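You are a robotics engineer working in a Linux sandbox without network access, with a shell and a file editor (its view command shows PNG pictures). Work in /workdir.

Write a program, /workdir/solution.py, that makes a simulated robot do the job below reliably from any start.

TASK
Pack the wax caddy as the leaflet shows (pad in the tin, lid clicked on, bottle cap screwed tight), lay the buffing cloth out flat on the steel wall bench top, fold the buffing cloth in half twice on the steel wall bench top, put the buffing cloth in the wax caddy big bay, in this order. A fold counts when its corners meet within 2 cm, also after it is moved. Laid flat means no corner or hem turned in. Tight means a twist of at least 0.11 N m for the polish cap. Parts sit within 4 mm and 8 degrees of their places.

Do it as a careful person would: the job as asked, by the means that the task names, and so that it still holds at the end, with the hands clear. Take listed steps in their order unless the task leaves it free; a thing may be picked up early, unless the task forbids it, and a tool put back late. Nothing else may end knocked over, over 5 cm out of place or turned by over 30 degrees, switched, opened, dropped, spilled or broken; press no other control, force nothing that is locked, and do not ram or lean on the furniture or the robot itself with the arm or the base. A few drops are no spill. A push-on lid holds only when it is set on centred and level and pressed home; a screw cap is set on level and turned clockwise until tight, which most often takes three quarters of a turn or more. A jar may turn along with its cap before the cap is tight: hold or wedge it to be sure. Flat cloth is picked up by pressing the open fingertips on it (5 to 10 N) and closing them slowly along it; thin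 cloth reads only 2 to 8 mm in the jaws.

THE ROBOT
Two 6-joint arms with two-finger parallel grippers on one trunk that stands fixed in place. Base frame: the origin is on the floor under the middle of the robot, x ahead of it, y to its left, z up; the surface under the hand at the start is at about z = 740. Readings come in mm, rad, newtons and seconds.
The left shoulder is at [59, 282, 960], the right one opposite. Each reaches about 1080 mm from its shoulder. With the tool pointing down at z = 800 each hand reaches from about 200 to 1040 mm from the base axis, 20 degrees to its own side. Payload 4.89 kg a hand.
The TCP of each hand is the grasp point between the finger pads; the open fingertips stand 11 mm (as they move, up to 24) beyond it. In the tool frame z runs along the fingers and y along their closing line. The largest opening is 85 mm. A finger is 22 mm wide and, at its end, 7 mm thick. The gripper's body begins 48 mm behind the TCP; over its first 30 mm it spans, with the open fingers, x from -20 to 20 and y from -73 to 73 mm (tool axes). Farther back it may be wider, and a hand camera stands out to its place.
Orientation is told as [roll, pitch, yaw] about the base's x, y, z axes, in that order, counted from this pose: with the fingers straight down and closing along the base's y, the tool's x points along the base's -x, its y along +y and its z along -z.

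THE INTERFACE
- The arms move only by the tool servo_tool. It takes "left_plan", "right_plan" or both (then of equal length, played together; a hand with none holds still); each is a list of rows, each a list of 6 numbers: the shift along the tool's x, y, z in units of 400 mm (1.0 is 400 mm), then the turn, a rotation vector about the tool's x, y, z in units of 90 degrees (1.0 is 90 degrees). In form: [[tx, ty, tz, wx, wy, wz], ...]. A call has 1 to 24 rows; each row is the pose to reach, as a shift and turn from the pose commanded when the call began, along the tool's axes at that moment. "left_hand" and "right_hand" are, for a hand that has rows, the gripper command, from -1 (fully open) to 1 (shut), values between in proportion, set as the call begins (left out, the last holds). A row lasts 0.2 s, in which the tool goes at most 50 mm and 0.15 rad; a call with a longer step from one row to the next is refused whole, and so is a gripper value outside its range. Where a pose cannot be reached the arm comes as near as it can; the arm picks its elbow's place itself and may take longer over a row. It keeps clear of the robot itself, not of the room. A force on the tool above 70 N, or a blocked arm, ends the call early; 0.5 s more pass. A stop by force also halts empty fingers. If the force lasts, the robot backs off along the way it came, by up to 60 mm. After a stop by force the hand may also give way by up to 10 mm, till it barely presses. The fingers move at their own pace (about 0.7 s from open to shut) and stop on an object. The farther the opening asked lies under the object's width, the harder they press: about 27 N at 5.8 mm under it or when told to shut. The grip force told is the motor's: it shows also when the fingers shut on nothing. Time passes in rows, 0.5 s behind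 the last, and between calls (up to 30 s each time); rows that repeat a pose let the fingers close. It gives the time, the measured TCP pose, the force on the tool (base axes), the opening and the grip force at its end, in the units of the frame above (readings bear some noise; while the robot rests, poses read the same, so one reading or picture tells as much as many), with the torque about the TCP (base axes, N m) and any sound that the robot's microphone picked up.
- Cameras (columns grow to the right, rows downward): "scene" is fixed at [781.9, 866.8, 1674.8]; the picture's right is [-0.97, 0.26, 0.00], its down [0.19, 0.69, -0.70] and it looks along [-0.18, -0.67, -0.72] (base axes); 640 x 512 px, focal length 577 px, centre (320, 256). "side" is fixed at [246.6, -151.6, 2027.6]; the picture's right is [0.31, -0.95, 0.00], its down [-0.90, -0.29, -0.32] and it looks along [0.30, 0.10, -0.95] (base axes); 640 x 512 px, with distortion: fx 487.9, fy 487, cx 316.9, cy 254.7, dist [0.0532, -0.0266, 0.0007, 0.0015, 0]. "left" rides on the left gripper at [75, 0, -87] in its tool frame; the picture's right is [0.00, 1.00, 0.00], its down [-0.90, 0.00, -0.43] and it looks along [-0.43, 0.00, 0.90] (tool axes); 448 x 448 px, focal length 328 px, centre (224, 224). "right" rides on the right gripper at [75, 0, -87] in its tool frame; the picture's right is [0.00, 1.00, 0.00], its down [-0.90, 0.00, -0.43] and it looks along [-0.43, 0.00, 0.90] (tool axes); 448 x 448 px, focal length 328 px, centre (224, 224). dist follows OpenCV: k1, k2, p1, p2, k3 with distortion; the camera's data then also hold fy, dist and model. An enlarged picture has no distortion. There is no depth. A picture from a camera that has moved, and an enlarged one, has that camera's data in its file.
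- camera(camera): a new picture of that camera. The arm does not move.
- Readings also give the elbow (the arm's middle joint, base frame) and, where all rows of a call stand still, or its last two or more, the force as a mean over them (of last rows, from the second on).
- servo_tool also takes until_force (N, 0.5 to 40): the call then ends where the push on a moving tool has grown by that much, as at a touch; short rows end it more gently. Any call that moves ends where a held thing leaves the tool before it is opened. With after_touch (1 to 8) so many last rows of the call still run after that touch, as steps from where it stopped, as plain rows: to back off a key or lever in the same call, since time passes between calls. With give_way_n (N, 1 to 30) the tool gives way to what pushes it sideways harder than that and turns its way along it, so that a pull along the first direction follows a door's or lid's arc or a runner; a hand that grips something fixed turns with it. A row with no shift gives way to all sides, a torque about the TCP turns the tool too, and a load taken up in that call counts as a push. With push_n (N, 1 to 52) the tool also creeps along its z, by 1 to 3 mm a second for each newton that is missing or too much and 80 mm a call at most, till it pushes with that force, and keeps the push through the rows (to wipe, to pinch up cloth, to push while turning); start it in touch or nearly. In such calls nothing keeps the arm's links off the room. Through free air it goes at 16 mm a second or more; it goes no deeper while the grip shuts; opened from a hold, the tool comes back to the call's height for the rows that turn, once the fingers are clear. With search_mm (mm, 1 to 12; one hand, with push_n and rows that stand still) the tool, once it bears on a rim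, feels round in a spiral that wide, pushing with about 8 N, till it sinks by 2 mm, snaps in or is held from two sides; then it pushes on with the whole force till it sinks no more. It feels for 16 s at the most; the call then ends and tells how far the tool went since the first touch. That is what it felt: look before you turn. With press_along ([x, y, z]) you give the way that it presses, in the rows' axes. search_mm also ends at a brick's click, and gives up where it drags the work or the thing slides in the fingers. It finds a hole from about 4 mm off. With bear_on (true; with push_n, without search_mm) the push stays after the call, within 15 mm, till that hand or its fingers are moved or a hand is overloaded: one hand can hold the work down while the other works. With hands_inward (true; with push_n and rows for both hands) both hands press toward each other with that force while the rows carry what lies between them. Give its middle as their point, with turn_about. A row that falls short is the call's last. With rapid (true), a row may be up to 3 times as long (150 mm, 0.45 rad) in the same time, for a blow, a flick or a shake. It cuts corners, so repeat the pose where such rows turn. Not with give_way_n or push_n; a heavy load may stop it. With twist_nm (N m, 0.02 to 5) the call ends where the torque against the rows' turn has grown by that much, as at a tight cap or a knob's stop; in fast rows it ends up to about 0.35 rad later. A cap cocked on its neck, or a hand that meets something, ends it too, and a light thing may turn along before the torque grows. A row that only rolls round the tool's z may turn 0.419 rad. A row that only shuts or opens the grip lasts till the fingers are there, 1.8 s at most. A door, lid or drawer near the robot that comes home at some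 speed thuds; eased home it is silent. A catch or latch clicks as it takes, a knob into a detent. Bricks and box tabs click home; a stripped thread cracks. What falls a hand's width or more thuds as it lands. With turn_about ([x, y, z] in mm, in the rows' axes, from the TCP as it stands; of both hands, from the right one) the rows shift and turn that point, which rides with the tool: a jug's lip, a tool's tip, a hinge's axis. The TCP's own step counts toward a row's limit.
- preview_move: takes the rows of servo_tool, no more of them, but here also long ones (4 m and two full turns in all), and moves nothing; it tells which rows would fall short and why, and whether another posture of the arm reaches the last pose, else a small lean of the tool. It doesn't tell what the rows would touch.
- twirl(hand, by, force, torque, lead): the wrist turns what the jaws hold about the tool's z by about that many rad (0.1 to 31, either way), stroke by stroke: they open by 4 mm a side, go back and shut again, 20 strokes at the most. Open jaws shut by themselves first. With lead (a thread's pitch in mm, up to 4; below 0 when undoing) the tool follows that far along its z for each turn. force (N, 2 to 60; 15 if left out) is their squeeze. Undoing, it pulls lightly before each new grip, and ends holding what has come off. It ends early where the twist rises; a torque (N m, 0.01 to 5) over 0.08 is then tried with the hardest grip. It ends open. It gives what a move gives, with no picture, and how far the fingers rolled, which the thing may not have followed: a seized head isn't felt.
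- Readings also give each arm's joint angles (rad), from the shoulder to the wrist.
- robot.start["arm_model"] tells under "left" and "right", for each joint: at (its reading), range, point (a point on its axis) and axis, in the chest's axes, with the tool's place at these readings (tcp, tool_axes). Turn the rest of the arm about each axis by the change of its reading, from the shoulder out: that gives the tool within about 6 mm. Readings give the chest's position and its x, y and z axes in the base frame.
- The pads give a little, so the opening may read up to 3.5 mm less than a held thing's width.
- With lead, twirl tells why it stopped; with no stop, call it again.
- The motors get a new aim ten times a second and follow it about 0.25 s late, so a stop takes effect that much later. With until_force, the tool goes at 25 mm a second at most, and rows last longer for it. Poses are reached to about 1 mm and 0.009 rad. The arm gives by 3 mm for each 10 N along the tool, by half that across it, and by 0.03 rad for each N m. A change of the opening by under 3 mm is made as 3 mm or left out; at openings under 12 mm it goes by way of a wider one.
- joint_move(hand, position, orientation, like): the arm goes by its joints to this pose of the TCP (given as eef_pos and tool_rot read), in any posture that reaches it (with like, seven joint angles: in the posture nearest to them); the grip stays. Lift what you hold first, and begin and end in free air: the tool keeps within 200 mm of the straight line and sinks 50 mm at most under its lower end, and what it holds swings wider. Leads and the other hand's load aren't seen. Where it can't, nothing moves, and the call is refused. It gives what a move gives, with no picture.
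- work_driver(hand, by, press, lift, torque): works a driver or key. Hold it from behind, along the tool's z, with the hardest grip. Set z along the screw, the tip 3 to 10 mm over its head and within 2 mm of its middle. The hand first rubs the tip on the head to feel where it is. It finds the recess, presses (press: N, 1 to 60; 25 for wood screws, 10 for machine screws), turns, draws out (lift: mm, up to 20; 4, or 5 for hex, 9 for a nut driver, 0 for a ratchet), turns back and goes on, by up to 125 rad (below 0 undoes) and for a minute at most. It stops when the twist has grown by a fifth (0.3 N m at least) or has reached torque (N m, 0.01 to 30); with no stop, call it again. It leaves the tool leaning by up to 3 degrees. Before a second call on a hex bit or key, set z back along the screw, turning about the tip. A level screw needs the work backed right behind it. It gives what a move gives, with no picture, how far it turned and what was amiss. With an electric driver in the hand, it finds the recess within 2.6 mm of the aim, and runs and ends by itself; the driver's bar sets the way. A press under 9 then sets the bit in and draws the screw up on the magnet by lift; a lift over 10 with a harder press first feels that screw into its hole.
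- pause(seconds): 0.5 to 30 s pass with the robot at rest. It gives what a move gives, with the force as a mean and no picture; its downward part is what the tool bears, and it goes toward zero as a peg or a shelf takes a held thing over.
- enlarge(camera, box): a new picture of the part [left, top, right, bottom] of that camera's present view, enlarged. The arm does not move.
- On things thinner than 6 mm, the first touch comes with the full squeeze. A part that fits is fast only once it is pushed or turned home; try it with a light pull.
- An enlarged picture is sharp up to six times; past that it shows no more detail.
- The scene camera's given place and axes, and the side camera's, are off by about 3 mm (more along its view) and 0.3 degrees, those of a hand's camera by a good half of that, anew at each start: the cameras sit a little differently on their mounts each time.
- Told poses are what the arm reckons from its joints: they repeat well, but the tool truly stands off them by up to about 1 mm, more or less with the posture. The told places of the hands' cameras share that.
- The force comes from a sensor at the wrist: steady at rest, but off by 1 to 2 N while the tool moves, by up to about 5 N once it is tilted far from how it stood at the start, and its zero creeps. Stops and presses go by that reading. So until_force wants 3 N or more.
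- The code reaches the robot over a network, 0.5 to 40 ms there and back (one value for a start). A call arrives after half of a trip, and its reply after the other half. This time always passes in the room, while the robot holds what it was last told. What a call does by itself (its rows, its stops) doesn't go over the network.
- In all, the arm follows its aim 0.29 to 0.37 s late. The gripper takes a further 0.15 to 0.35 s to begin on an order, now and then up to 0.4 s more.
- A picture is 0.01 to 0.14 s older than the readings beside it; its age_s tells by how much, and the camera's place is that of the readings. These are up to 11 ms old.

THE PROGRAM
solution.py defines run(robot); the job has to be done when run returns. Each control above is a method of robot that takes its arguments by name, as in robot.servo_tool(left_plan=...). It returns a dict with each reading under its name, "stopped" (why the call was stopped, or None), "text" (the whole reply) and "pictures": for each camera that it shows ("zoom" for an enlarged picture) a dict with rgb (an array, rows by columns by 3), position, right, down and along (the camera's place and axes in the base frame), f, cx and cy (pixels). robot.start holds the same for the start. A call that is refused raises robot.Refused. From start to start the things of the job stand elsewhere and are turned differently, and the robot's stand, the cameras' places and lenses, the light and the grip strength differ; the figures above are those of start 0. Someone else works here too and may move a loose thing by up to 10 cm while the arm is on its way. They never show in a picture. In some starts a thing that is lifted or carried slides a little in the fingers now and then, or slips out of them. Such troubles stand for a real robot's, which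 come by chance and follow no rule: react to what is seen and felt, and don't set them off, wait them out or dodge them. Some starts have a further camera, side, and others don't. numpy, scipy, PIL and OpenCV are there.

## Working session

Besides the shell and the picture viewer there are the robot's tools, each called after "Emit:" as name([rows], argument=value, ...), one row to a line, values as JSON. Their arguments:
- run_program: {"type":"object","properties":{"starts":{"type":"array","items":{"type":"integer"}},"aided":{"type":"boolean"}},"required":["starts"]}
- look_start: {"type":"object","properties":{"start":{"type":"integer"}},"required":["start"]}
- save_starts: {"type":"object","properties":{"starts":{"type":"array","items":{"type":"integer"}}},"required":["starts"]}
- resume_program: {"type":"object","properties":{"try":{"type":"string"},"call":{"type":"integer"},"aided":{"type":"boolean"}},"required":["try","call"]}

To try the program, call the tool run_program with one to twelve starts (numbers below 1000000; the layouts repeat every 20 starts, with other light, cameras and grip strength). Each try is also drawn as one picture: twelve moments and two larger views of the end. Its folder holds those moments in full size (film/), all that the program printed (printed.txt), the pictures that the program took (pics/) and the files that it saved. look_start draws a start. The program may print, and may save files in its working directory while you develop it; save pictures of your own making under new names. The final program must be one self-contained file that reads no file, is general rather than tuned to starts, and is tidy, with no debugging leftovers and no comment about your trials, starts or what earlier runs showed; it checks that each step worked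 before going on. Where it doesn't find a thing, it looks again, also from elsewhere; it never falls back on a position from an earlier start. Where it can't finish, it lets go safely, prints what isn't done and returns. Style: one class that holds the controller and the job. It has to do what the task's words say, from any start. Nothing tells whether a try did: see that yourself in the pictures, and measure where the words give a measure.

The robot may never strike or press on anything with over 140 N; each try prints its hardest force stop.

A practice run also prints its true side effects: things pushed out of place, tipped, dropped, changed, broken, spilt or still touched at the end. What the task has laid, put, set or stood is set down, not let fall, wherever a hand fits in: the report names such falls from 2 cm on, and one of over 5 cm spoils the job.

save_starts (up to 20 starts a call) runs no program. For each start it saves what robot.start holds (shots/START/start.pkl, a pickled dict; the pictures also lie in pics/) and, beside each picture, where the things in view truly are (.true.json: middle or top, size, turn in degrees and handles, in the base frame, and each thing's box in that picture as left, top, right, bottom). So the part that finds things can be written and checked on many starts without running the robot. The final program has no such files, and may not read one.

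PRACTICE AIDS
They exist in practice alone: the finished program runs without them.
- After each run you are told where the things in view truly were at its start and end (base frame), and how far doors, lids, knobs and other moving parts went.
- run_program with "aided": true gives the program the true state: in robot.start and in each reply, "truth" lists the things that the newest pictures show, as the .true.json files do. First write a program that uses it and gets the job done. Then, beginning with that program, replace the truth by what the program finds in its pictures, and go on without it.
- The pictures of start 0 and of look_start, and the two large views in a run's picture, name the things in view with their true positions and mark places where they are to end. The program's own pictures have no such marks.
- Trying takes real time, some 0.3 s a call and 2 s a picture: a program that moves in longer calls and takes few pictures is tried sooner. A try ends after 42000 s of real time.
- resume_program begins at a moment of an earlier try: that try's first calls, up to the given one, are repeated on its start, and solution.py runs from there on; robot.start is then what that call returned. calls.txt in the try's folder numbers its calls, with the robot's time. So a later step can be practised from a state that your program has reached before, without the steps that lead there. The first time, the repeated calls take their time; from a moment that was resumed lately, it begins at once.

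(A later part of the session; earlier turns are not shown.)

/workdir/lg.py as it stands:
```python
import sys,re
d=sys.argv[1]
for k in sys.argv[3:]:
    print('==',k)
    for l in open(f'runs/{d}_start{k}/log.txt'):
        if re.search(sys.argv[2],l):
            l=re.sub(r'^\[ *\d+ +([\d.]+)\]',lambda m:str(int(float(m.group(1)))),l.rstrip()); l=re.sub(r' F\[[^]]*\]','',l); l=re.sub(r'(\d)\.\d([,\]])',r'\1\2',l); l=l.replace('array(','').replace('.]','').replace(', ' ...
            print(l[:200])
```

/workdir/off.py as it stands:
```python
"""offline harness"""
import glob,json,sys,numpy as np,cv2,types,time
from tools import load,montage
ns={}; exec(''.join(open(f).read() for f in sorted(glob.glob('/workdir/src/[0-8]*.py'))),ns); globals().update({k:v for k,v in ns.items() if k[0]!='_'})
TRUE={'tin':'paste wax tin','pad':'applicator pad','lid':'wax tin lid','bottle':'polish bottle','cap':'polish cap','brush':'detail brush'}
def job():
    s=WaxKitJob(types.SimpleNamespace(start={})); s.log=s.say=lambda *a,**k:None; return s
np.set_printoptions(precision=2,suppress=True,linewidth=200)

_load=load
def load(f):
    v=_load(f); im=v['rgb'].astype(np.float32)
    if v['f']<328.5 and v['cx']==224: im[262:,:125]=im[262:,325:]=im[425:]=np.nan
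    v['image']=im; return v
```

Emit:
run_program(starts=[52,53,54,55,56,57,58,59,60,61,62,63], aided=true)

```text
start 52: the program ran to its end; ended at 777 s after 471 calls; force stops 0; side effects: none; picture: runs/026_start52/film.png
truly, at the start (base frame, mm): paste wax tin middle [504.0, 243.0, 759.0], turned -33.0 degrees; polish bottle middle [634.0, 72.0, 784.0], turned -168.0 degrees; detail brush middle [578.0, 231.0, 778.0], turned 54.0 degrees; applicator pad middle [687.0, -42.0, 748.0], turned 147.0 degrees; wax tin lid middle [533.0, -160.0, 752.0], turned 23.0 degrees; polish cap middle [523.0, 24.0, 748.0], turned -83.0 degrees; buffing cloth middle [779.0, 271.0, 755.0], its own corners [[820.0, 312.0, 741.0], [888.0, 264.0, 761.0], [696.0, 204.0, 742.0], [711.0, 327.0, 741.0]], 30% lying open; steel wall bench top top [680.0, -95.0, 740.0], turned -90.0 degrees; wax caddy big bay top [691.0, -430.0, 744.0], turned -90.0 degrees; wax caddy middle [730.0, -430.0, 755.0], turned -90.0 degrees; leaflet middle [909.0, -89.0, 873.0], turned -89.0 degrees
truly, at the end (base frame, mm): paste wax tin middle [837.0, -364.0, 763.0], turned 57.0 degrees; polish bottle middle [838.0, -440.0, 788.0], turned 173.0 degrees; detail brush middle [838.0, -506.0, 782.0], turned 50.0 degrees; applicator pad middle [835.0, -365.0, 786.0], turned -62.0 degrees; wax tin lid middle [837.0, -364.0, 786.0], turned 159.0 degrees; polish cap middle [838.0, -440.0, 831.0], turned -44.0 degrees; buffing cloth middle [687.0, 25.0, 744.0], its own corners [[750.0, -121.0, 743.0], [740.0, 118.0, 743.0], [565.0, 189.0, 741.0], [547.0, -103.0, 751.0]], 78% lying open; steel wall bench top top [680.0, -95.0, 740.0], turned -90.0 degrees; wax caddy big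 bay top [690.0, -431.0, 744.0], turned -90.0 degrees

start 53: the program ran to its end; ended at 613 s after 379 calls; force stops 0; side effects: none; picture: runs/026_start53/film.png
truly, at the start (base frame, mm): paste wax tin middle [456.0, -11.0, 759.0], turned -91.0 degrees; polish bottle middle [615.0, 4.0, 784.0], turned -109.0 degrees; detail brush middle [616.0, 484.0, 778.0], turned 80.0 degrees; applicator pad middle [602.0, 265.0, 748.0], turned -20.0 degrees; wax tin lid middle [512.0, 79.0, 752.0], turned 156.0 degrees; polish cap middle [733.0, 83.0, 748.0], turned 71.0 degrees; buffing cloth middle [810.0, 313.0, 755.0], its own corners [[852.0, 398.0, 741.0], [908.0, 325.0, 759.0], [739.0, 238.0, 741.0], [780.0, 383.0, 742.0]], 30% lying open; steel wall bench top top [680.0, -45.0, 740.0], turned -90.0 degrees; wax caddy big bay top [691.0, -380.0, 744.0], turned -90.0 degrees; wax caddy middle [730.0, -380.0, 755.0], turned -90.0 degrees; leaflet middle [934.0, -34.0, 873.0], turned -92.0 degrees
truly, at the end (base frame, mm): paste wax tin middle [838.0, -315.0, 763.0], turned 63.0 degrees; polish bottle middle [838.0, -392.0, 788.0], turned -152.0 degrees; detail brush middle [838.0, -457.0, 782.0], turned 80.0 degrees; applicator pad middle [837.0, -316.0, 786.0], turned 133.0 degrees; wax tin lid middle [838.0, -315.0, 786.0], turned -68.0 degrees; polish cap middle [838.0, -392.0, 831.0], turned 84.0 degrees; buffing cloth middle [693.0, -368.0, 750.0], its own corners [[637.0, -289.0, 753.0], [634.0, -282.0, 746.0], [619.0, -297.0, 749.0], [637.0, -304.0, 751.0]], 28% lying open; steel wall bench top top [680.0, -45.0, 740.0], turned -90.0 degrees; wax caddy big bay top [690.0, -382.0, 744.0], turned -90.0 degrees

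start 54: the program ran to its end; ended at 780 s after 509 calls; force stops 0; side effects: none; picture: runs/026_start54/film.png
truly, at the start (base frame, mm): paste wax tin middle [572.0, 426.0, 759.0], turned -66.0 degrees; polish bottle middle [370.0, 212.0, 784.0], turned 7.0 degrees; detail brush middle [482.0, 69.0, 778.0], turned 33.0 degrees; applicator pad middle [529.0, 209.0, 748.0], turned -164.0 degrees; wax tin lid middle [528.0, -43.0, 752.0], turned 34.0 degrees; polish cap middle [417.0, 120.0, 748.0], turned -172.0 degrees; buffing cloth middle [697.0, 314.0, 754.0], its own corners [[730.0, 356.0, 741.0], [790.0, 302.0, 760.0], [607.0, 227.0, 741.0], [675.0, 401.0, 741.0]], 32% lying open; steel wall bench top top [580.0, -45.0, 740.0], turned -90.0 degrees; wax caddy big bay top [591.0, -380.0, 744.0], turned -90.0 degrees; leaflet middle [782.0, -27.0, 873.0], turned -90.0 degrees; wax caddy middle [630.0, -380.0, 755.0], turned -90.0 degrees
truly, at the end (base frame, mm): paste wax tin middle [740.0, -314.0, 763.0], turned 49.0 degrees; polish bottle middle [740.0, -390.0, 788.0], turned -38.0 degrees; detail brush middle [740.0, -456.0, 782.0], turned 34.0 degrees; applicator pad middle [740.0, -314.0, 786.0], turned -102.0 degrees; wax tin lid middle [740.0, -314.0, 786.0], turned 166.0 degrees; polish cap middle [740.0, -390.0, 831.0], turned -156.0 degrees; buffing cloth middle [503.0, 54.0, 752.0], its own corners [[327.0, -30.0, 741.0], [515.0, -11.0, 754.0], [614.0, 195.0, 741.0], [558.0, -15.0, 761.0]], 39% lying open; steel wall bench top top [580.0, -45.0, 740.0], turned -90.0 degrees; wax caddy big bay top [591.0, -380.0, 744.0], turned -90.0 degrees; wing nut middle [510.0, 770.0, 750.0], turned -90.0 degrees; wax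 caddy middle [630.0, -380.0, 755.0], turned -90.0 degrees; air cleaner lid middle [590.0, 800.0, 746.0], turned -90.0 degrees

start 55: the program ran to its end; ended at 508 s after 304 calls; force stops 0; side effects: none; picture: runs/026_start55/film.png
truly, at the start (base frame, mm): paste wax tin middle [357.0, 237.0, 759.0], turned 71.0 degrees; polish bottle middle [529.0, -103.0, 784.0], turned 155.0 degrees; detail brush middle [600.0, 249.0, 778.0], turned -139.0 degrees; applicator pad middle [598.0, -201.0, 748.0], turned -73.0 degrees; wax tin lid middle [634.0, 73.0, 752.0], turned -75.0 degrees; polish cap middle [471.0, 186.0, 748.0], turned 110.0 degrees; buffing cloth middle [832.0, 261.0, 754.0], its own corners [[864.0, 307.0, 741.0], [932.0, 271.0, 755.0], [759.0, 172.0, 742.0], [762.0, 339.0, 741.0]], 34% lying open; steel wall bench top top [680.0, -95.0, 740.0], turned -90.0 degrees; wax caddy big bay top [691.0, -430.0, 744.0], turned -90.0 degrees; wax caddy middle [730.0, -430.0, 755.0], turned -90.0 degrees
truly, at the end (base frame, mm): paste wax tin middle [840.0, -367.0, 763.0], turned -150.0 degrees; polish bottle middle [841.0, -443.0, 788.0], turned 151.0 degrees; detail brush middle [839.0, -508.0, 782.0], turned -140.0 degrees; applicator pad middle [842.0, -366.0, 786.0], turned 63.0 degrees; wax tin lid middle [840.0, -367.0, 786.0], turned 61.0 degrees; polish cap middle [841.0, -443.0, 831.0], turned 158.0 degrees; buffing cloth middle [696.0, -422.0, 748.0], its own corners [[624.0, -343.0, 745.0], [620.0, -358.0, 745.0], [625.0, -357.0, 748.0], [643.0, -344.0, 747.0]], 27% lying open; steel wall bench top top [680.0, -95.0, 740.0], turned -90.0 degrees; wax caddy big bay top [690.0, -432.0, 744.0], turned -90.0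 degrees; wing nut middle [610.0, 720.0, 750.0], turned -90.0 degrees

start 56: the program ran to its end; ended at 614 s after 397 calls; force stops 0; side effects: none; picture: runs/026_start56/film.png
truly, at the start (base frame, mm): paste wax tin middle [390.0, 90.0, 759.0], turned -141.0 degrees; polish bottle middle [397.0, 353.0, 784.0], turned -170.0 degrees; detail brush middle [406.0, 175.0, 778.0], turned -149.0 degrees; applicator pad middle [581.0, 107.0, 748.0], turned -98.0 degrees; wax tin lid middle [497.0, 33.0, 752.0], turned 34.0 degrees; polish cap middle [483.0, 145.0, 748.0], turned -101.0 degrees; buffing cloth middle [722.0, 420.0, 756.0], its own corners [[801.0, 490.0, 741.0], [815.0, 385.0, 758.0], [606.0, 362.0, 741.0], [727.0, 507.0, 741.0]], 31% lying open; steel wall bench top top [580.0, 5.0, 740.0], turned -90.0 degrees; wax caddy big bay top [591.0, -330.0, 744.0], turned -90.0 degrees; leaflet middle [805.0, 26.0, 873.0], turned -92.0 degrees; wax caddy middle [630.0, -330.0, 755.0], turned -90.0 degrees
truly, at the end (base frame, mm): paste wax tin middle [740.0, -260.0, 763.0], turned -113.0 degrees; polish bottle middle [742.0, -337.0, 788.0], turned 122.0 degrees; detail brush middle [742.0, -403.0, 782.0], turned -149.0 degrees; applicator pad middle [740.0, -261.0, 786.0], turned 37.0 degrees; wax tin lid middle [740.0, -260.0, 786.0], turned 170.0 degrees; polish cap middle [742.0, -337.0, 831.0], turned -138.0 degrees; buffing cloth middle [596.0, -312.0, 749.0], its own corners [[528.0, -239.0, 748.0], [545.0, -232.0, 749.0], [521.0, -249.0, 749.0], [520.0, -244.0, 747.0]], 26% lying open; steel wall bench top top [580.0, 5.0, 740.0], turned -90.0 degrees; wax caddy big bay top [592.0, -329.0, 744.0], turned -90.0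 degrees; wax caddy middle [631.0, -329.0, 755.0], turned -90.0 degrees; wing nut middle [510.0, 820.0, 750.0], turned -90.0 degrees

start 57: the program ran to its end; ended at 533 s after 337 calls; force stops 0; side effects: none; picture: runs/026_start57/film.png
truly, at the start (base frame, mm): paste wax tin middle [315.0, 226.0, 759.0], turned -13.0 degrees; polish bottle middle [381.0, 89.0, 784.0], turned -30.0 degrees; detail brush middle [553.0, -55.0, 778.0], turned 151.0 degrees; applicator pad middle [484.0, 33.0, 748.0], turned 39.0 degrees; wax tin lid middle [482.0, 159.0, 752.0], turned 117.0 degrees; polish cap middle [477.0, 271.0, 748.0], turned -117.0 degrees; buffing cloth middle [750.0, 304.0, 754.0], its own corners [[784.0, 355.0, 741.0], [851.0, 304.0, 755.0], [657.0, 223.0, 741.0], [699.0, 378.0, 741.0]], 31% lying open; steel wall bench top top [580.0, -45.0, 740.0], turned -90.0 degrees; wax caddy big bay top [591.0, -380.0, 744.0], turned -90.0 degrees; leaflet middle [859.0, 15.0, 873.0], turned -95.0 degrees; wax caddy middle [630.0, -380.0, 755.0], turned -90.0 degrees
truly, at the end (base frame, mm): paste wax tin middle [742.0, -312.0, 763.0], turned 124.0 degrees; polish bottle middle [743.0, -390.0, 788.0], turned -24.0 degrees; detail brush middle [743.0, -455.0, 782.0], turned 150.0 degrees; applicator pad middle [742.0, -312.0, 786.0], turned -170.0 degrees; wax tin lid middle [742.0, -312.0, 786.0], turned -103.0 degrees; polish cap middle [743.0, -390.0, 831.0], turned -47.0 degrees; buffing cloth middle [591.0, -376.0, 750.0], its own corners [[534.0, -295.0, 746.0], [518.0, -321.0, 747.0], [510.0, -312.0, 745.0], [536.0, -296.0, 745.0]], 27% lying open; steel wall bench top top [580.0, -45.0, 740.0], turned -90.0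 degrees; wax caddy big bay top [593.0, -380.0, 744.0], turned -90.0 degrees; wing nut middle [510.0, 770.0, 750.0], turned -90.0 degrees; wax caddy middle [632.0, -380.0, 755.0], turned -90.0 degrees; tall head nut middle [510.0, 830.0, 754.0], turned -90.0 degrees; air cleaner lid middle [590.0, 800.0, 746.0], turned -90.0 degrees

start 58: the program ran to its end; ended at 764 s after 458 calls; force stops 0; side effects: none; picture: runs/026_start58/film.png
truly, at the start (base frame, mm): paste wax tin middle [320.0, 237.0, 759.0], turned 85.0 degrees; polish bottle middle [487.0, 449.0, 784.0], turned -90.0 degrees; detail brush middle [359.0, 311.0, 778.0], turned 103.0 degrees; applicator pad middle [695.0, 40.0, 748.0], turned -94.0 degrees; wax tin lid middle [352.0, -2.0, 752.0], turned -88.0 degrees; polish cap middle [461.0, -25.0, 748.0], turned 28.0 degrees; buffing cloth middle [647.0, 357.0, 755.0], its own corners [[679.0, 415.0, 741.0], [747.0, 368.0, 759.0], [571.0, 273.0, 741.0], [628.0, 433.0, 748.0]], 31% lying open; steel wall bench top top [580.0, 5.0, 740.0], turned -90.0 degrees; wax caddy big bay top [591.0, -330.0, 744.0], turned -90.0 degrees; leaflet middle [860.0, 94.0, 873.0], turned -86.0 degrees; wax caddy middle [630.0, -330.0, 755.0], turned -90.0 degrees
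truly, at the end (base frame, mm): paste wax tin middle [742.0, -259.0, 763.0], turned -124.0 degrees; polish bottle middle [742.0, -336.0, 788.0], turned -102.0 degrees; detail brush middle [741.0, -402.0, 782.0], turned 102.0 degrees; applicator pad middle [741.0, -259.0, 786.0], turned 0.0 degrees; wax tin lid middle [742.0, -259.0, 786.0], turned 48.0 degrees; polish cap middle [742.0, -336.0, 831.0], turned 71.0 degrees; buffing cloth middle [437.0, 67.0, 742.0], its own corners [[303.0, -92.0, 745.0], [593.0, -61.0, 741.0], [568.0, 226.0, 748.0], [298.0, 179.0, 755.0]], 98% lying open; steel wall bench top top [580.0, 5.0, 740.0], turned -90.0 degrees; wax caddy big bay top [593.0, -325.0, 744.0], turned -90.0 degrees; wax caddy middle [632.0, -325.0, 755.0], turned -90.0 degrees; wing nut middle [510.0, 820.0, 750.0], turned -90.0 degrees

start 59: the program ran to its end; ended at 725 s after 472 calls; force stops 0; side effects: none; picture: runs/026_start59/film.png
truly, at the start (base frame, mm): paste wax tin middle [517.0, 154.0, 759.0], turned 170.0 degrees; polish bottle middle [335.0, 163.0, 784.0], turned 176.0 degrees; detail brush middle [423.0, 234.0, 778.0], turned 117.0 degrees; applicator pad middle [672.0, 44.0, 748.0], turned -36.0 degrees; wax tin lid middle [581.0, -56.0, 752.0], turned 124.0 degrees; polish cap middle [535.0, 450.0, 748.0], turned -15.0 degrees; buffing cloth middle [708.0, 355.0, 755.0], its own corners [[755.0, 401.0, 741.0], [800.0, 330.0, 763.0], [601.0, 277.0, 741.0], [707.0, 441.0, 741.0]], 31% lying open; steel wall bench top top [580.0, -45.0, 740.0], turned -90.0 degrees; wax caddy big bay top [591.0, -380.0, 744.0], turned -90.0 degrees; wax caddy middle [630.0, -380.0, 755.0], turned -90.0 degrees; leaflet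 middle [838.0, 11.0, 873.0], turned -95.0 degrees
truly, at the end (base frame, mm): paste wax tin middle [738.0, -313.0, 763.0], turned -55.0 degrees; polish bottle middle [739.0, -390.0, 788.0], turned 151.0 degrees; detail brush middle [740.0, -455.0, 782.0], turned 117.0 degrees; applicator pad middle [737.0, -312.0, 786.0], turned 73.0 degrees; wax tin lid middle [738.0, -313.0, 786.0], turned -100.0 degrees; polish cap middle [739.0, -390.0, 831.0], turned 21.0 degrees; buffing cloth middle [565.0, 90.0, 749.0], its own corners [[605.0, 74.0, 741.0], [514.0, -17.0, 741.0], [495.0, 1.0, 746.0], [604.0, 167.0, 746.0]], 53% lying open; steel wall bench top top [580.0, -45.0, 740.0], turned -90.0 degrees; wax caddy big bay top [591.0, -379.0, 744.0], turned -90.0 degrees; wax caddy middle [630.0, -379.0, 755.0], turned -90.0 degrees

start 60: the program ran to its end; ended at 591 s after 376 calls; force stops 0; side effects: none; picture: runs/026_start60/film.png
truly, at the start (base frame, mm): paste wax tin middle [597.0, 390.0, 759.0], turned 129.0 degrees; polish bottle middle [530.0, 265.0, 784.0], turned 117.0 degrees; detail brush middle [672.0, 163.0, 778.0], turned -102.0 degrees; applicator pad middle [622.0, -25.0, 748.0], turned 128.0 degrees; wax tin lid middle [555.0, 167.0, 752.0], turned 110.0 degrees; polish cap middle [729.0, 4.0, 748.0], turned -41.0 degrees; buffing cloth middle [817.0, 313.0, 755.0], its own corners [[843.0, 354.0, 741.0], [905.0, 299.0, 758.0], [734.0, 218.0, 742.0], [780.0, 389.0, 741.0]], 30% lying open; steel wall bench top top [680.0, -45.0, 740.0], turned -90.0 degrees; wax caddy big bay top [691.0, -380.0, 744.0], turned -90.0 degrees; wax caddy middle [730.0, -380.0, 755.0], turned -90.0 degrees; leaflet middle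 [936.0, -19.0, 873.0], turned -93.0 degrees
truly, at the end (base frame, mm): paste wax tin middle [838.0, -312.0, 763.0], turned -96.0 degrees; polish bottle middle [839.0, -391.0, 788.0], turned 119.0 degrees; detail brush middle [838.0, -456.0, 782.0], turned -102.0 degrees; applicator pad middle [836.0, -313.0, 786.0], turned -114.0 degrees; wax tin lid middle [838.0, -312.0, 786.0], turned -175.0 degrees; polish cap middle [839.0, -391.0, 831.0], turned 15.0 degrees; buffing cloth middle [685.0, -372.0, 749.0], its own corners [[623.0, -288.0, 747.0], [627.0, -290.0, 751.0], [609.0, -310.0, 754.0], [606.0, -315.0, 748.0]], 27% lying open; steel wall bench top top [680.0, -45.0, 740.0], turned -90.0 degrees; wax caddy big bay top [690.0, -381.0, 744.0], turned -90.0 degrees; wing nut middle [610.0, 770.0, 750.0], turned -90.0 degrees

start 61: the program ran to its end; ended at 782 s after 494 calls; force stops 0; side effects: none; picture: runs/026_start61/film.png
truly, at the start (base frame, mm): paste wax tin middle [470.0, 152.0, 759.0], turned 173.0 degrees; polish bottle middle [583.0, 319.0, 784.0], turned 53.0 degrees; detail brush middle [505.0, 300.0, 778.0], turned 169.0 degrees; applicator pad middle [590.0, 191.0, 748.0], turned -29.0 degrees; wax tin lid middle [423.0, 361.0, 752.0], turned -121.0 degrees; polish cap middle [430.0, 280.0, 748.0], turned -138.0 degrees; buffing cloth middle [786.0, 321.0, 756.0], its own corners [[857.0, 378.0, 741.0], [867.0, 270.0, 757.0], [672.0, 303.0, 741.0], [789.0, 418.0, 741.0]], 31% lying open; steel wall bench top top [630.0, -45.0, 740.0], turned -90.0 degrees; wax caddy big bay top [641.0, -380.0, 744.0], turned -90.0 degrees; wax caddy middle [680.0, -380.0, 755.0], turned -90.0 degrees; leaflet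 middle [900.0, -16.0, 873.0], turned -89.0 degrees
truly, at the end (base frame, mm): paste wax tin middle [787.0, -311.0, 763.0], turned -52.0 degrees; polish bottle middle [790.0, -390.0, 788.0], turned 32.0 degrees; detail brush middle [789.0, -456.0, 782.0], turned 169.0 degrees; applicator pad middle [785.0, -312.0, 786.0], turned 107.0 degrees; wax tin lid middle [787.0, -311.0, 786.0], turned 15.0 degrees; polish cap middle [790.0, -390.0, 831.0], turned -164.0 degrees; buffing cloth middle [503.0, -37.0, 749.0], its own corners [[606.0, 81.0, 756.0], [535.0, -27.0, 750.0], [397.0, -163.0, 741.0], [463.0, 10.0, 741.0]], 45% lying open; steel wall bench top top [630.0, -45.0, 740.0], turned -90.0 degrees; wax caddy big bay top [640.0, -380.0, 744.0], turned -90.0 degrees; wax caddy middle [679.0, -380.0, 755.0], turned -90.0 degrees

start 62: the program ran to its end; ended at 823 s after 498 calls; force stops 0; side effects: none; picture: runs/026_start62/film.png
truly, at the start (base frame, mm): paste wax tin middle [665.0, 128.0, 759.0], turned -11.0 degrees; polish bottle middle [497.0, 400.0, 784.0], turned 56.0 degrees; detail brush middle [474.0, 272.0, 778.0], turned 120.0 degrees; applicator pad middle [567.0, -28.0, 748.0], turned 129.0 degrees; wax tin lid middle [533.0, 161.0, 752.0], turned -38.0 degrees; polish cap middle [607.0, 279.0, 748.0], turned -63.0 degrees; buffing cloth middle [801.0, 382.0, 755.0], its own corners [[849.0, 439.0, 741.0], [905.0, 378.0, 760.0], [717.0, 321.0, 742.0], [752.0, 449.0, 741.0]], 30% lying open; steel wall bench top top [680.0, 5.0, 740.0], turned -90.0 degrees; wax caddy big bay top [691.0, -330.0, 744.0], turned -90.0 degrees; wax caddy middle [730.0, -330.0, 755.0], turned -90.0 degrees
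truly, at the end (base frame, mm): paste wax tin middle [841.0, -259.0, 763.0], turned 142.0 degrees; polish bottle middle [844.0, -336.0, 788.0], turned 39.0 degrees; detail brush middle [842.0, -402.0, 782.0], turned 122.0 degrees; applicator pad middle [841.0, -258.0, 786.0], turned -84.0 degrees; wax tin lid middle [841.0, -259.0, 786.0], turned 98.0 degrees; polish cap middle [844.0, -336.0, 831.0], turned -24.0 degrees; buffing cloth middle [595.0, 117.0, 749.0], its own corners [[488.0, -50.0, 741.0], [592.0, 196.0, 741.0], [710.0, 262.0, 758.0], [601.0, 34.0, 743.0]], 42% lying open; steel wall bench top top [680.0, 5.0, 740.0], turned -90.0 degrees; wax caddy big bay top [693.0, -326.0, 744.0], turned -90.0 degrees

start 63: the program ran to its end; ended at 790 s after 470 calls; force stops 0; side effects: none; picture: runs/026_start63/film.png
truly, at the start (base frame, mm): paste wax tin middle [344.0, -13.0, 759.0], turned -151.0 degrees; polish bottle middle [374.0, 242.0, 784.0], turned -1.0 degrees; detail brush middle [645.0, 124.0, 778.0], turned -98.0 degrees; applicator pad middle [719.0, 142.0, 748.0], turned -101.0 degrees; wax tin lid middle [513.0, -6.0, 752.0], turned -98.0 degrees; polish cap middle [614.0, 341.0, 748.0], turned 8.0 degrees; buffing cloth middle [750.0, 306.0, 755.0], its own corners [[789.0, 347.0, 741.0], [849.0, 297.0, 753.0], [647.0, 235.0, 741.0], [713.0, 392.0, 741.0]], 32% lying open; steel wall bench top top [630.0, -45.0, 740.0], turned -90.0 degrees; wax caddy big bay top [641.0, -380.0, 744.0], turned -90.0 degrees; leaflet middle [908.0, 39.0, 873.0], turned -86.0 degrees; wax caddy middle [680.0, -380.0, 755.0], turned -90.0 degrees
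truly, at the end (base frame, mm): paste wax tin middle [792.0, -316.0, 763.0], turned -13.0 degrees; polish bottle middle [789.0, -393.0, 788.0], turned -39.0 degrees; detail brush middle [788.0, -457.0, 782.0], turned -98.0 degrees; applicator pad middle [792.0, -316.0, 786.0], turned 34.0 degrees; wax tin lid middle [792.0, -316.0, 786.0], turned 38.0 degrees; polish cap middle [789.0, -393.0, 831.0], turned 24.0 degrees; buffing cloth middle [638.0, -30.0, 747.0], its own corners [[702.0, -175.0, 749.0], [593.0, 61.0, 755.0], [485.0, 72.0, 744.0], [597.0, -1.0, 741.0]], 44% lying open; steel wall bench top top [630.0, -45.0, 740.0], turned -90.0 degrees; wax caddy big bay top [640.0, -377.0, 744.0], turned -92.0 degrees; wing nut middle [560.0, 770.0, 750.0], turned -90.0 degrees; wax caddy middle [679.0, -378.0, 755.0], turned -92.0 degrees; tall head nut middle [560.0, 830.0, 754.0], turned -90.0 degrees
```

```bash
cd /workdir && python3 lg.py 026 'VIEW|HOIST|SPREAD|FLIP|HAUL|GAUGE|REFOLD|FAILED|DONE|blocked' 52 53 54 55 56 57 58 59 60 61 62 63 | sed -E 's/ \[\[.*//' | awk '/^==/{printf "\n%s\n",$0;next} /VIEW/{printf "\n  %s %s %s %s %s %s %s",$3,$4,$6,$7,$8,$9,$10; next} /GAUGE/{printf "\n  %s",$0;next} {printf " > %s",$2}'
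```

```text
== 52

  p46 0.303 788.0 3.8T3 4.2 4.4 4.8 > HOIST
  p51 0.428 774.0 0.7T2 3.5 4.1 7.8T1 > HOIST
  p56 0.429 773.0 0.4T2 3.8 4.0 5.0 > HOIST
  p61 0.320 780.0 2.6 3.0 3.7 4.6 > HOIST
  p66 0.410 773.0 2.3 2.4T2 3.8 4.5 > HOIST
  p71 0.405 768.0 2.0 3.1T2 4.2 4.3 > HOIST
  p76 0.325 773.0 1.7T0 2.7T2 2.7 2.9 > HOIST
  p81 0.373 779.0 0.3T0 1.5T2 3.4 4.4 > SPREAD
  p86 0.344 774.0 0.6T0 1.3T1 2.7 8.7 > HOIST
  p91 0.385 768.0 1.3T2 1.6T0 3.3 4.3T1 > HOIST
  p96 0.344 770.0 3.2 3.7 4.6 6.2 > HOIST
  p101 0.279 786.0 1.5T2 2.4 2.7 5.3 > SPREAD
  p106 0.459 764.0 0.4T1 1.7T0 2.1T2 4.0 > SPREAD
  p111 0.915 754.0 1.6T0 2.3T2 3.3 4.3 > FLIP > FAILED > s.log('DONE')
== 53

  p45 0.298 806.0 1.4T3 3.1 5.2 5.3 > HOIST
  p50 0.729 771.0 0.3T1 0.5T2 1.2T3 5.5 > SPREAD
  p55 0.956 756.0 0.7T1 1.3T3 1.3T0 4.5T2 > SPREAD
  p60 0.984 750.0 0.8T0 0.9T1 1.4T3 3.0T2 > HAUL
  p65 0.998 747.0 0.5T0 0.9T1 1.5T3 2.3T2
  496 GAUGE p70 size [299.7 301] spread 420
  523 GAUGE p74 size [304.8 152] spread 300
  558 GAUGE p80 size [159.9 154] spread 25
  578 GAUGE p83 size [162.2 158] spread 24
  610 GAUGE p86 size [164.8 165. ] spread 23 > DONE
== 54

  p63 0.306 805.0 0.6T3 6.4 6.9 9.4 > HOIST
  p68 0.667 770.0 1.0T1 1.5T3 6.3  > HOIST
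  p73 0.624 770.0 0.6T1 2.2T3 4.5 6.0 > HOIST
  p78 0.533 785.0 1.6T1 2.3T3 6.4 7.6 > HOIST
  p83 0.858 767.0 0.6T1 1.1T0 2.3T3 6.5 > SPREAD
  p88 0.898 767.0 0.8T2 2.2T3 2.2T1 2.4T0 > HAUL
  p93 0.895 766.0 0.3T2 1.8T1 2.0T0 2.5T3 > SPREAD
  p98 0.872 763.0 0.5T2 1.2T1 1.9T0 6.1 > FLIP
  p103 0.761 770.0 0.9T0 2.6T3 7.5 7.6 > SPREAD
  p108 0.967 749.0 1.3T0 1.7T2 3.6T1 3.9 > HAUL
  p113 0.979 751.0 1.3T0 1.4T2 3.2T1 4.6 > SPREAD
  p118 0.963 750.0 1.7T2 1.7T0 3.0T1 4.9 > FLIP
  p123 0.746 766.0 1.0T2 5.6 5.8 5.8 > SPREAD
  p128 0.949 767.0 2.2T2 2.7T0 5.6 6.1 > HOIST > FAILED > s.log('DONE')
== 55

  p42 0.341 794.0 0.3T3 6.5 6.7 7.9T1 > HOIST
  p47 0.723 769.0 0.5T3 0.8T1 1.0T0 5.1 > SPREAD
  p52 0.979 750.0 0.5T1 0.5T2 0.9T0 1.7T3
  413 GAUGE p57 size [298.9 299] spread 418
  442 GAUGE p61 size [302. 152 spread 301
  477 GAUGE p67 size [159.9 154] spread 21
  505 GAUGE p70 size [159.  164] spread 27 > DONE
== 56

  p46 0.307 802.0 1.3T3 6.3 6.3T0 6.7T1 > HOIST
  p51 0.439 773.0 1.0T3 1.1T1 6.1 6.2 > HOIST
  p56 0.499 765.0 0.2T0 2.7T2 3.1 4.7 > SPREAD
  p61 0.294 783.0 0.7T0 2.3 4.0 4.1 > HOIST
  p66 0.312 781.0 0.9T0 3.2T3 5.8 7.3 > SPREAD
  p71 0.968 748.0 0.7T2 1.5T1 1.7T3 2.0T0 > HAUL
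  p76 0.981 747.0 1.0T2 1.3T1 1.4T0 1.5T3
  522 GAUGE p81 size [298.6 298] spread 412
  550 GAUGE p85 size [300.9 152] spread 296
  581 GAUGE p91 size [162.1 154] spread 27
  612 GAUGE p94 size [154.  161] spread 29 > DONE
== 57

  p41 0.306 801.0 0.1T3 5.9 7.4T1 10.7 > HOIST
  p46 0.589 783.0 0.6T3 0.7T2 0.9T1 3.0T0 > SPREAD
  p51 0.859 776.0 0.5T3 1.6T2 3.4 6.6T1 > FLIP
  p56 0.799 763.0 1.6T1 2.3T0 4.4 5.0 > SPREAD
  p61 0.989 749.0 0.8T2 1.0T1 1.7T0 2.9T3
  448 GAUGE p66 size [299.  299] spread 419
  473 GAUGE p70 size [306.7 151] spread 301
  503 GAUGE p76 size [166.3 157] spread 30
  531 GAUGE p79 size [160.1 167] spread 31 > DONE
== 58

  p46 0.309 794.0 5.1 6.5 7.1T3 7.1 > HOIST
  p51 0.456 771.0 0.4T1 0.5T0 2.7 2.9 > HOIST
  p56 0.498 777.0 0.7T1 4.4 4.5 5.1 > HOIST
  p61 0.541 776.0 0.9T1 4.0 4.1 4.6 > HOIST
  p66 0.341 775.0 4.7 4.9 5.1 6.3 > HOIST
  p71 0.507 764.0 0.5T0 2.4T1 2.7T2 4.0 > HOIST
  p76 0.497 764.0 0.8T0 2.2T1 2.7T2 3.4 > HOIST
  p81 0.428 769.0 2.4T2 3.7 4.5 5.6 > HOIST
  p86 0.402 778.0 0.5T1 4.3 4.5 4.7T2 > HOIST
  p91 0.455 771.0 0.8T1 2.3T2 4.9 5.4 > HOIST
  p96 0.365 779.0 1.2T1 2.8T0 3.7 5.7 > HOIST
  p101 0.522 779.0 0.6T0 1.2T1 4.4 4.7 > SPREAD
  p106 0.950 757.0 2.1T1 2.4T2 4.2T0 5.0 > FLIP
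  p111 0.831 762.0 2.2T0 3.6 4.0 4.3 > SPREAD > FAILED > s.log('DONE')
== 59

  p51 0.312 807.0 0.9T3 5.5 6.3 8.2T1 > HOIST
  p56 0.551 767.0 2.4T1 4.7 8.2 8.4 > HOIST
  p61 0.747 771.0 2.4T0 2.8T1 4.2 4.3 > SPREAD
  p66 0.507 769.0 2.0T0 4.3 4.7 5.8 > HOIST
  p71 0.493 762.0 1.4T2 2.1T0 4.0 5.0 > HOIST
  p76 0.398 776.0 3.0 3.3 3.5T2 4.2 > HOIST
  p81 0.386 779.0 1.6T0 2.6T2 4.4 5.4 > HOIST
  p86 0.321 767.0 1.0T2 3.8 5.4 5.4 > HOIST
  p91 0.302 780.0 0.5T2 4.0 5.5T0 5.8 > HOIST
  p96 0.314 778.0 1.4T2 3.6 4.9T0 6.6 > HOIST
  p101 0.253 818.0 2.3T2 3.9 5.9 6.0 > HOIST
  p106 0.263 796.0 3.9 4.4 4.9T2 5.4 > HOIST
  p111 0.332 780.0 0.9T0 1.3 3.2T2 3.8 > HOIST
  p116 0.475 767.0 2.5 3.4T2 4.2 4.6 > HOIST > FAILED > s.log('DONE')
== 60

  p50 0.304 804.0 0.5T3 4.3 5.1 7.6T1 > HOIST
  p55 0.703 774.0 0.6T2 0.9T3 1.0T1 5.2 > SPREAD
  p60 0.904 769.0 0.6T3 1.2T1 1.2T2 4.2 > FLIP
  p65 0.843 768.0 1.0T3 1.8T0 2.3 7.3 > SPREAD
  p70 0.989 750.0 0.6T0 1.1T3 1.4T1 2.1T2
  497 GAUGE p75 size [297.9 300] spread 415
  526 GAUGE p79 size [302.  152] spread 296
  557 GAUGE p85 size [166.1 153] spread 36
  588 GAUGE p88 size [155.9 173] spread 33 > DONE
== 61

  p47 0.305 805.0 0.3T3 4.7 7.2 7.6T1 > HOIST
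  p52 0.545 780.0 0.5T0 0.8T3 5.3 6.5 > SPREAD
  p57 0.363 772.0 1.0T0 2.0T1 4.5 6.0 > HOIST
  p62 0.368 770.0 1.3T0 2.0T1 4.9 5.8 > HOIST
  p67 0.496 762.0 2.8 4.2T2 5.8 7.6 > HOIST
  p72 0.745 769.0 2.1T0 2.9 3.0 3.5 > SPREAD
  p77 0.817 762.0 1.5T0 3.3 3.4 5.4 > FLIP
  p82 0.367 759.0 3.2T2 4.0T0 4.1 4.7 > HOIST
  p87 0.442 766.0 0.9T2 2.8 4.5 4.6T0 > HOIST
  p92 0.349 767.0 4.0 4.3 4.5 4.8 > HOIST
  p97 0.350 762.0 3.9 5.0 5.5T0 5.6 > HOIST
  p102 0.245 777.0 4.7T2 5.2 6.2 6.9 > HOIST
  p107 0.340 765.0 3.7T2 3.9 6.7T0 7.0 > HOIST
  p112 0.333 775.0 2.1T2 3.6 4.3 5.7T0 > HOIST > FAILED > s.log('DONE')
== 62

  p52 0.290 794.0 0.9T3 5.0 6.4 7.2T1 > HOIST
  p57 0.553 779.0 1.3T3 5.9 6.6 6.8 > HOIST
  p62 0.536 776.0 0.5T2 1.7T3 6.5 7.5T1 > HOIST
  p67 0.551 775.0 1.1T2 1.5T3 6.6 7.4 > HOIST
  p72 0.389 769.0 1.5T0 1.6T2 4.5 5.1 > HOIST
  p77 0.469 762.0 1.0 1.1T2 2.9T3 5.2 > HOIST
  p82 0.464 762.0 1.0 1.1T2 2.4T3 4.9 > SPREAD
  p87 0.503 769.0 3.5 4.5 5.1 5.1 > HOIST
  p92 0.465 775.0 2.7T3 3.6 4.0 5.0 > HOIST
  p97 0.620 772.0 1.2T3 2.7 5.4 7.3 > HOIST
  p102 0.662 769.0 2.2T3 4.5 4.8 5.4 > HOIST
  p107 0.526 776.0 2.5T3 3.4 4.6 6.2 > HOIST
  p112 0.486 772.0 1.8 2.4T3 7.5 9.3 > HOIST
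  p117 0.328 772.0 4.8T2 6.3T0 6.7 8.1 > HOIST > FAILED > s.log('DONE')
== 63

  p44 0.314 797.0 0.5T3 6.2 6.4T1 10.2 > HOIST
  p49 0.570 775.0 1.3T3 1.4T1 2.9T0 7.0 > HOIST
  p54 0.783 764.0 1.1T0 1.6T1 3.1 5.0 > SPREAD
  p59 0.973 754.0 0.9T2 1.2T1 1.5T0 2.9 > HAUL
  p64 0.987 748.0 0.8T2 0.9T1 1.4T0 2.4 > FLIP
  p69 0.801 770.0 1.7T2 4.1 5.7 9.1 > HOIST
  p74 0.797 770.0 2.1T2 4.3 5.5 9.3 > HOIST
  p79 0.796 770.0 1.9T2 3.8 5.8 9.0 > HOIST
  p84 0.493 769.0 4.7 5.6 7.5 8.6 > HOIST
  p89 0.395 771.0 1.8T2 2.6T0 5.4 5.6 > HOIST
  p94 0.390 770.0 1.8T0 1.8T2 4.8 5.2 > HOIST
  p99 0.397 771.0 1.3T2 1.3T0 4.3 4.9 > SPREAD
  p104 0.441 764.0 1.4T2 4.1T0 5.8 6.4 > HOIST
  p109 0.436 764.0 1.4T2 4.8T0 6.5 6.9 > HOIST > FAILED > s.log('DONE')
```

```bash
cd /workdir && python3 vs.py 026 52:0:12 59:0:12
```

```text
(no output)
```

View /workdir/m1.png

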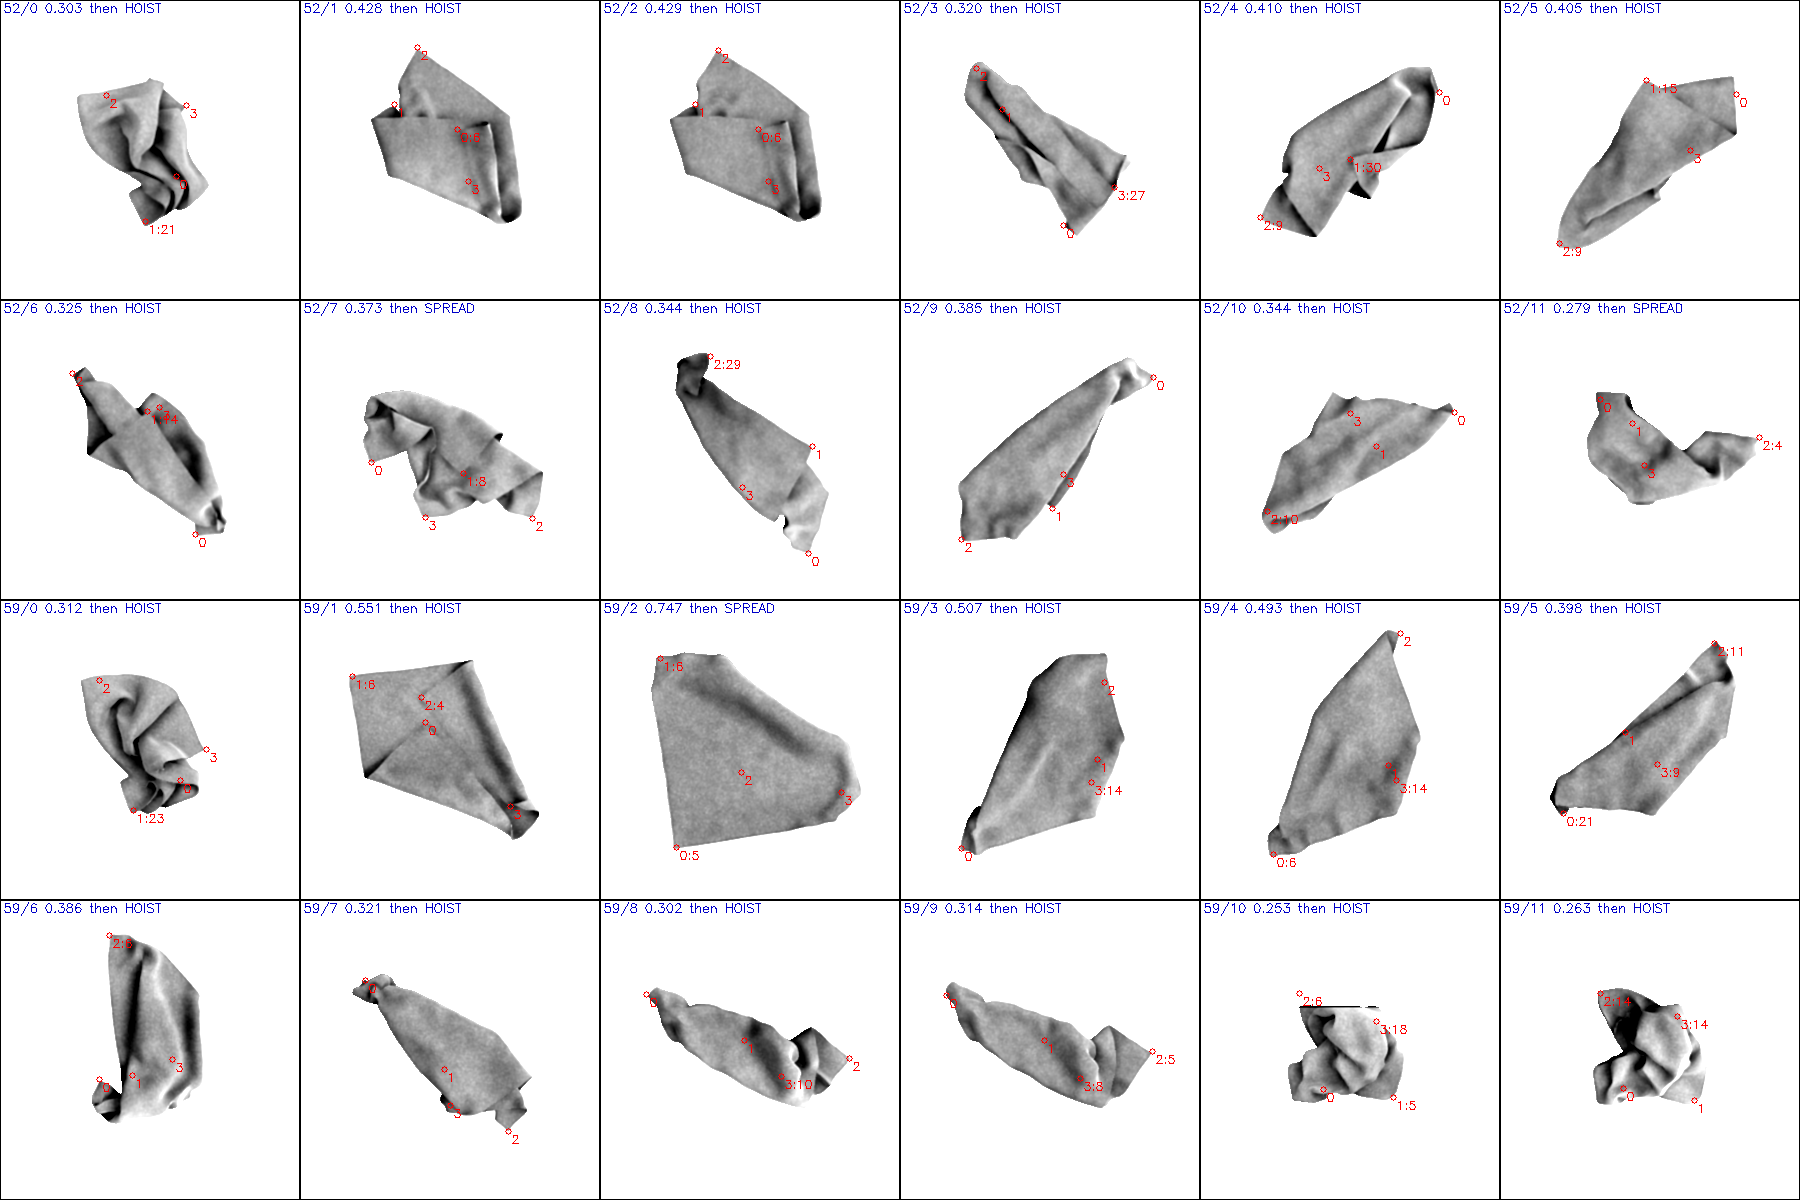

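```bash
cd /workdir && python3 vs.py 026 54:1:14 63:1:8 58:11:14 57:2:3
```

```text
(no output)
```

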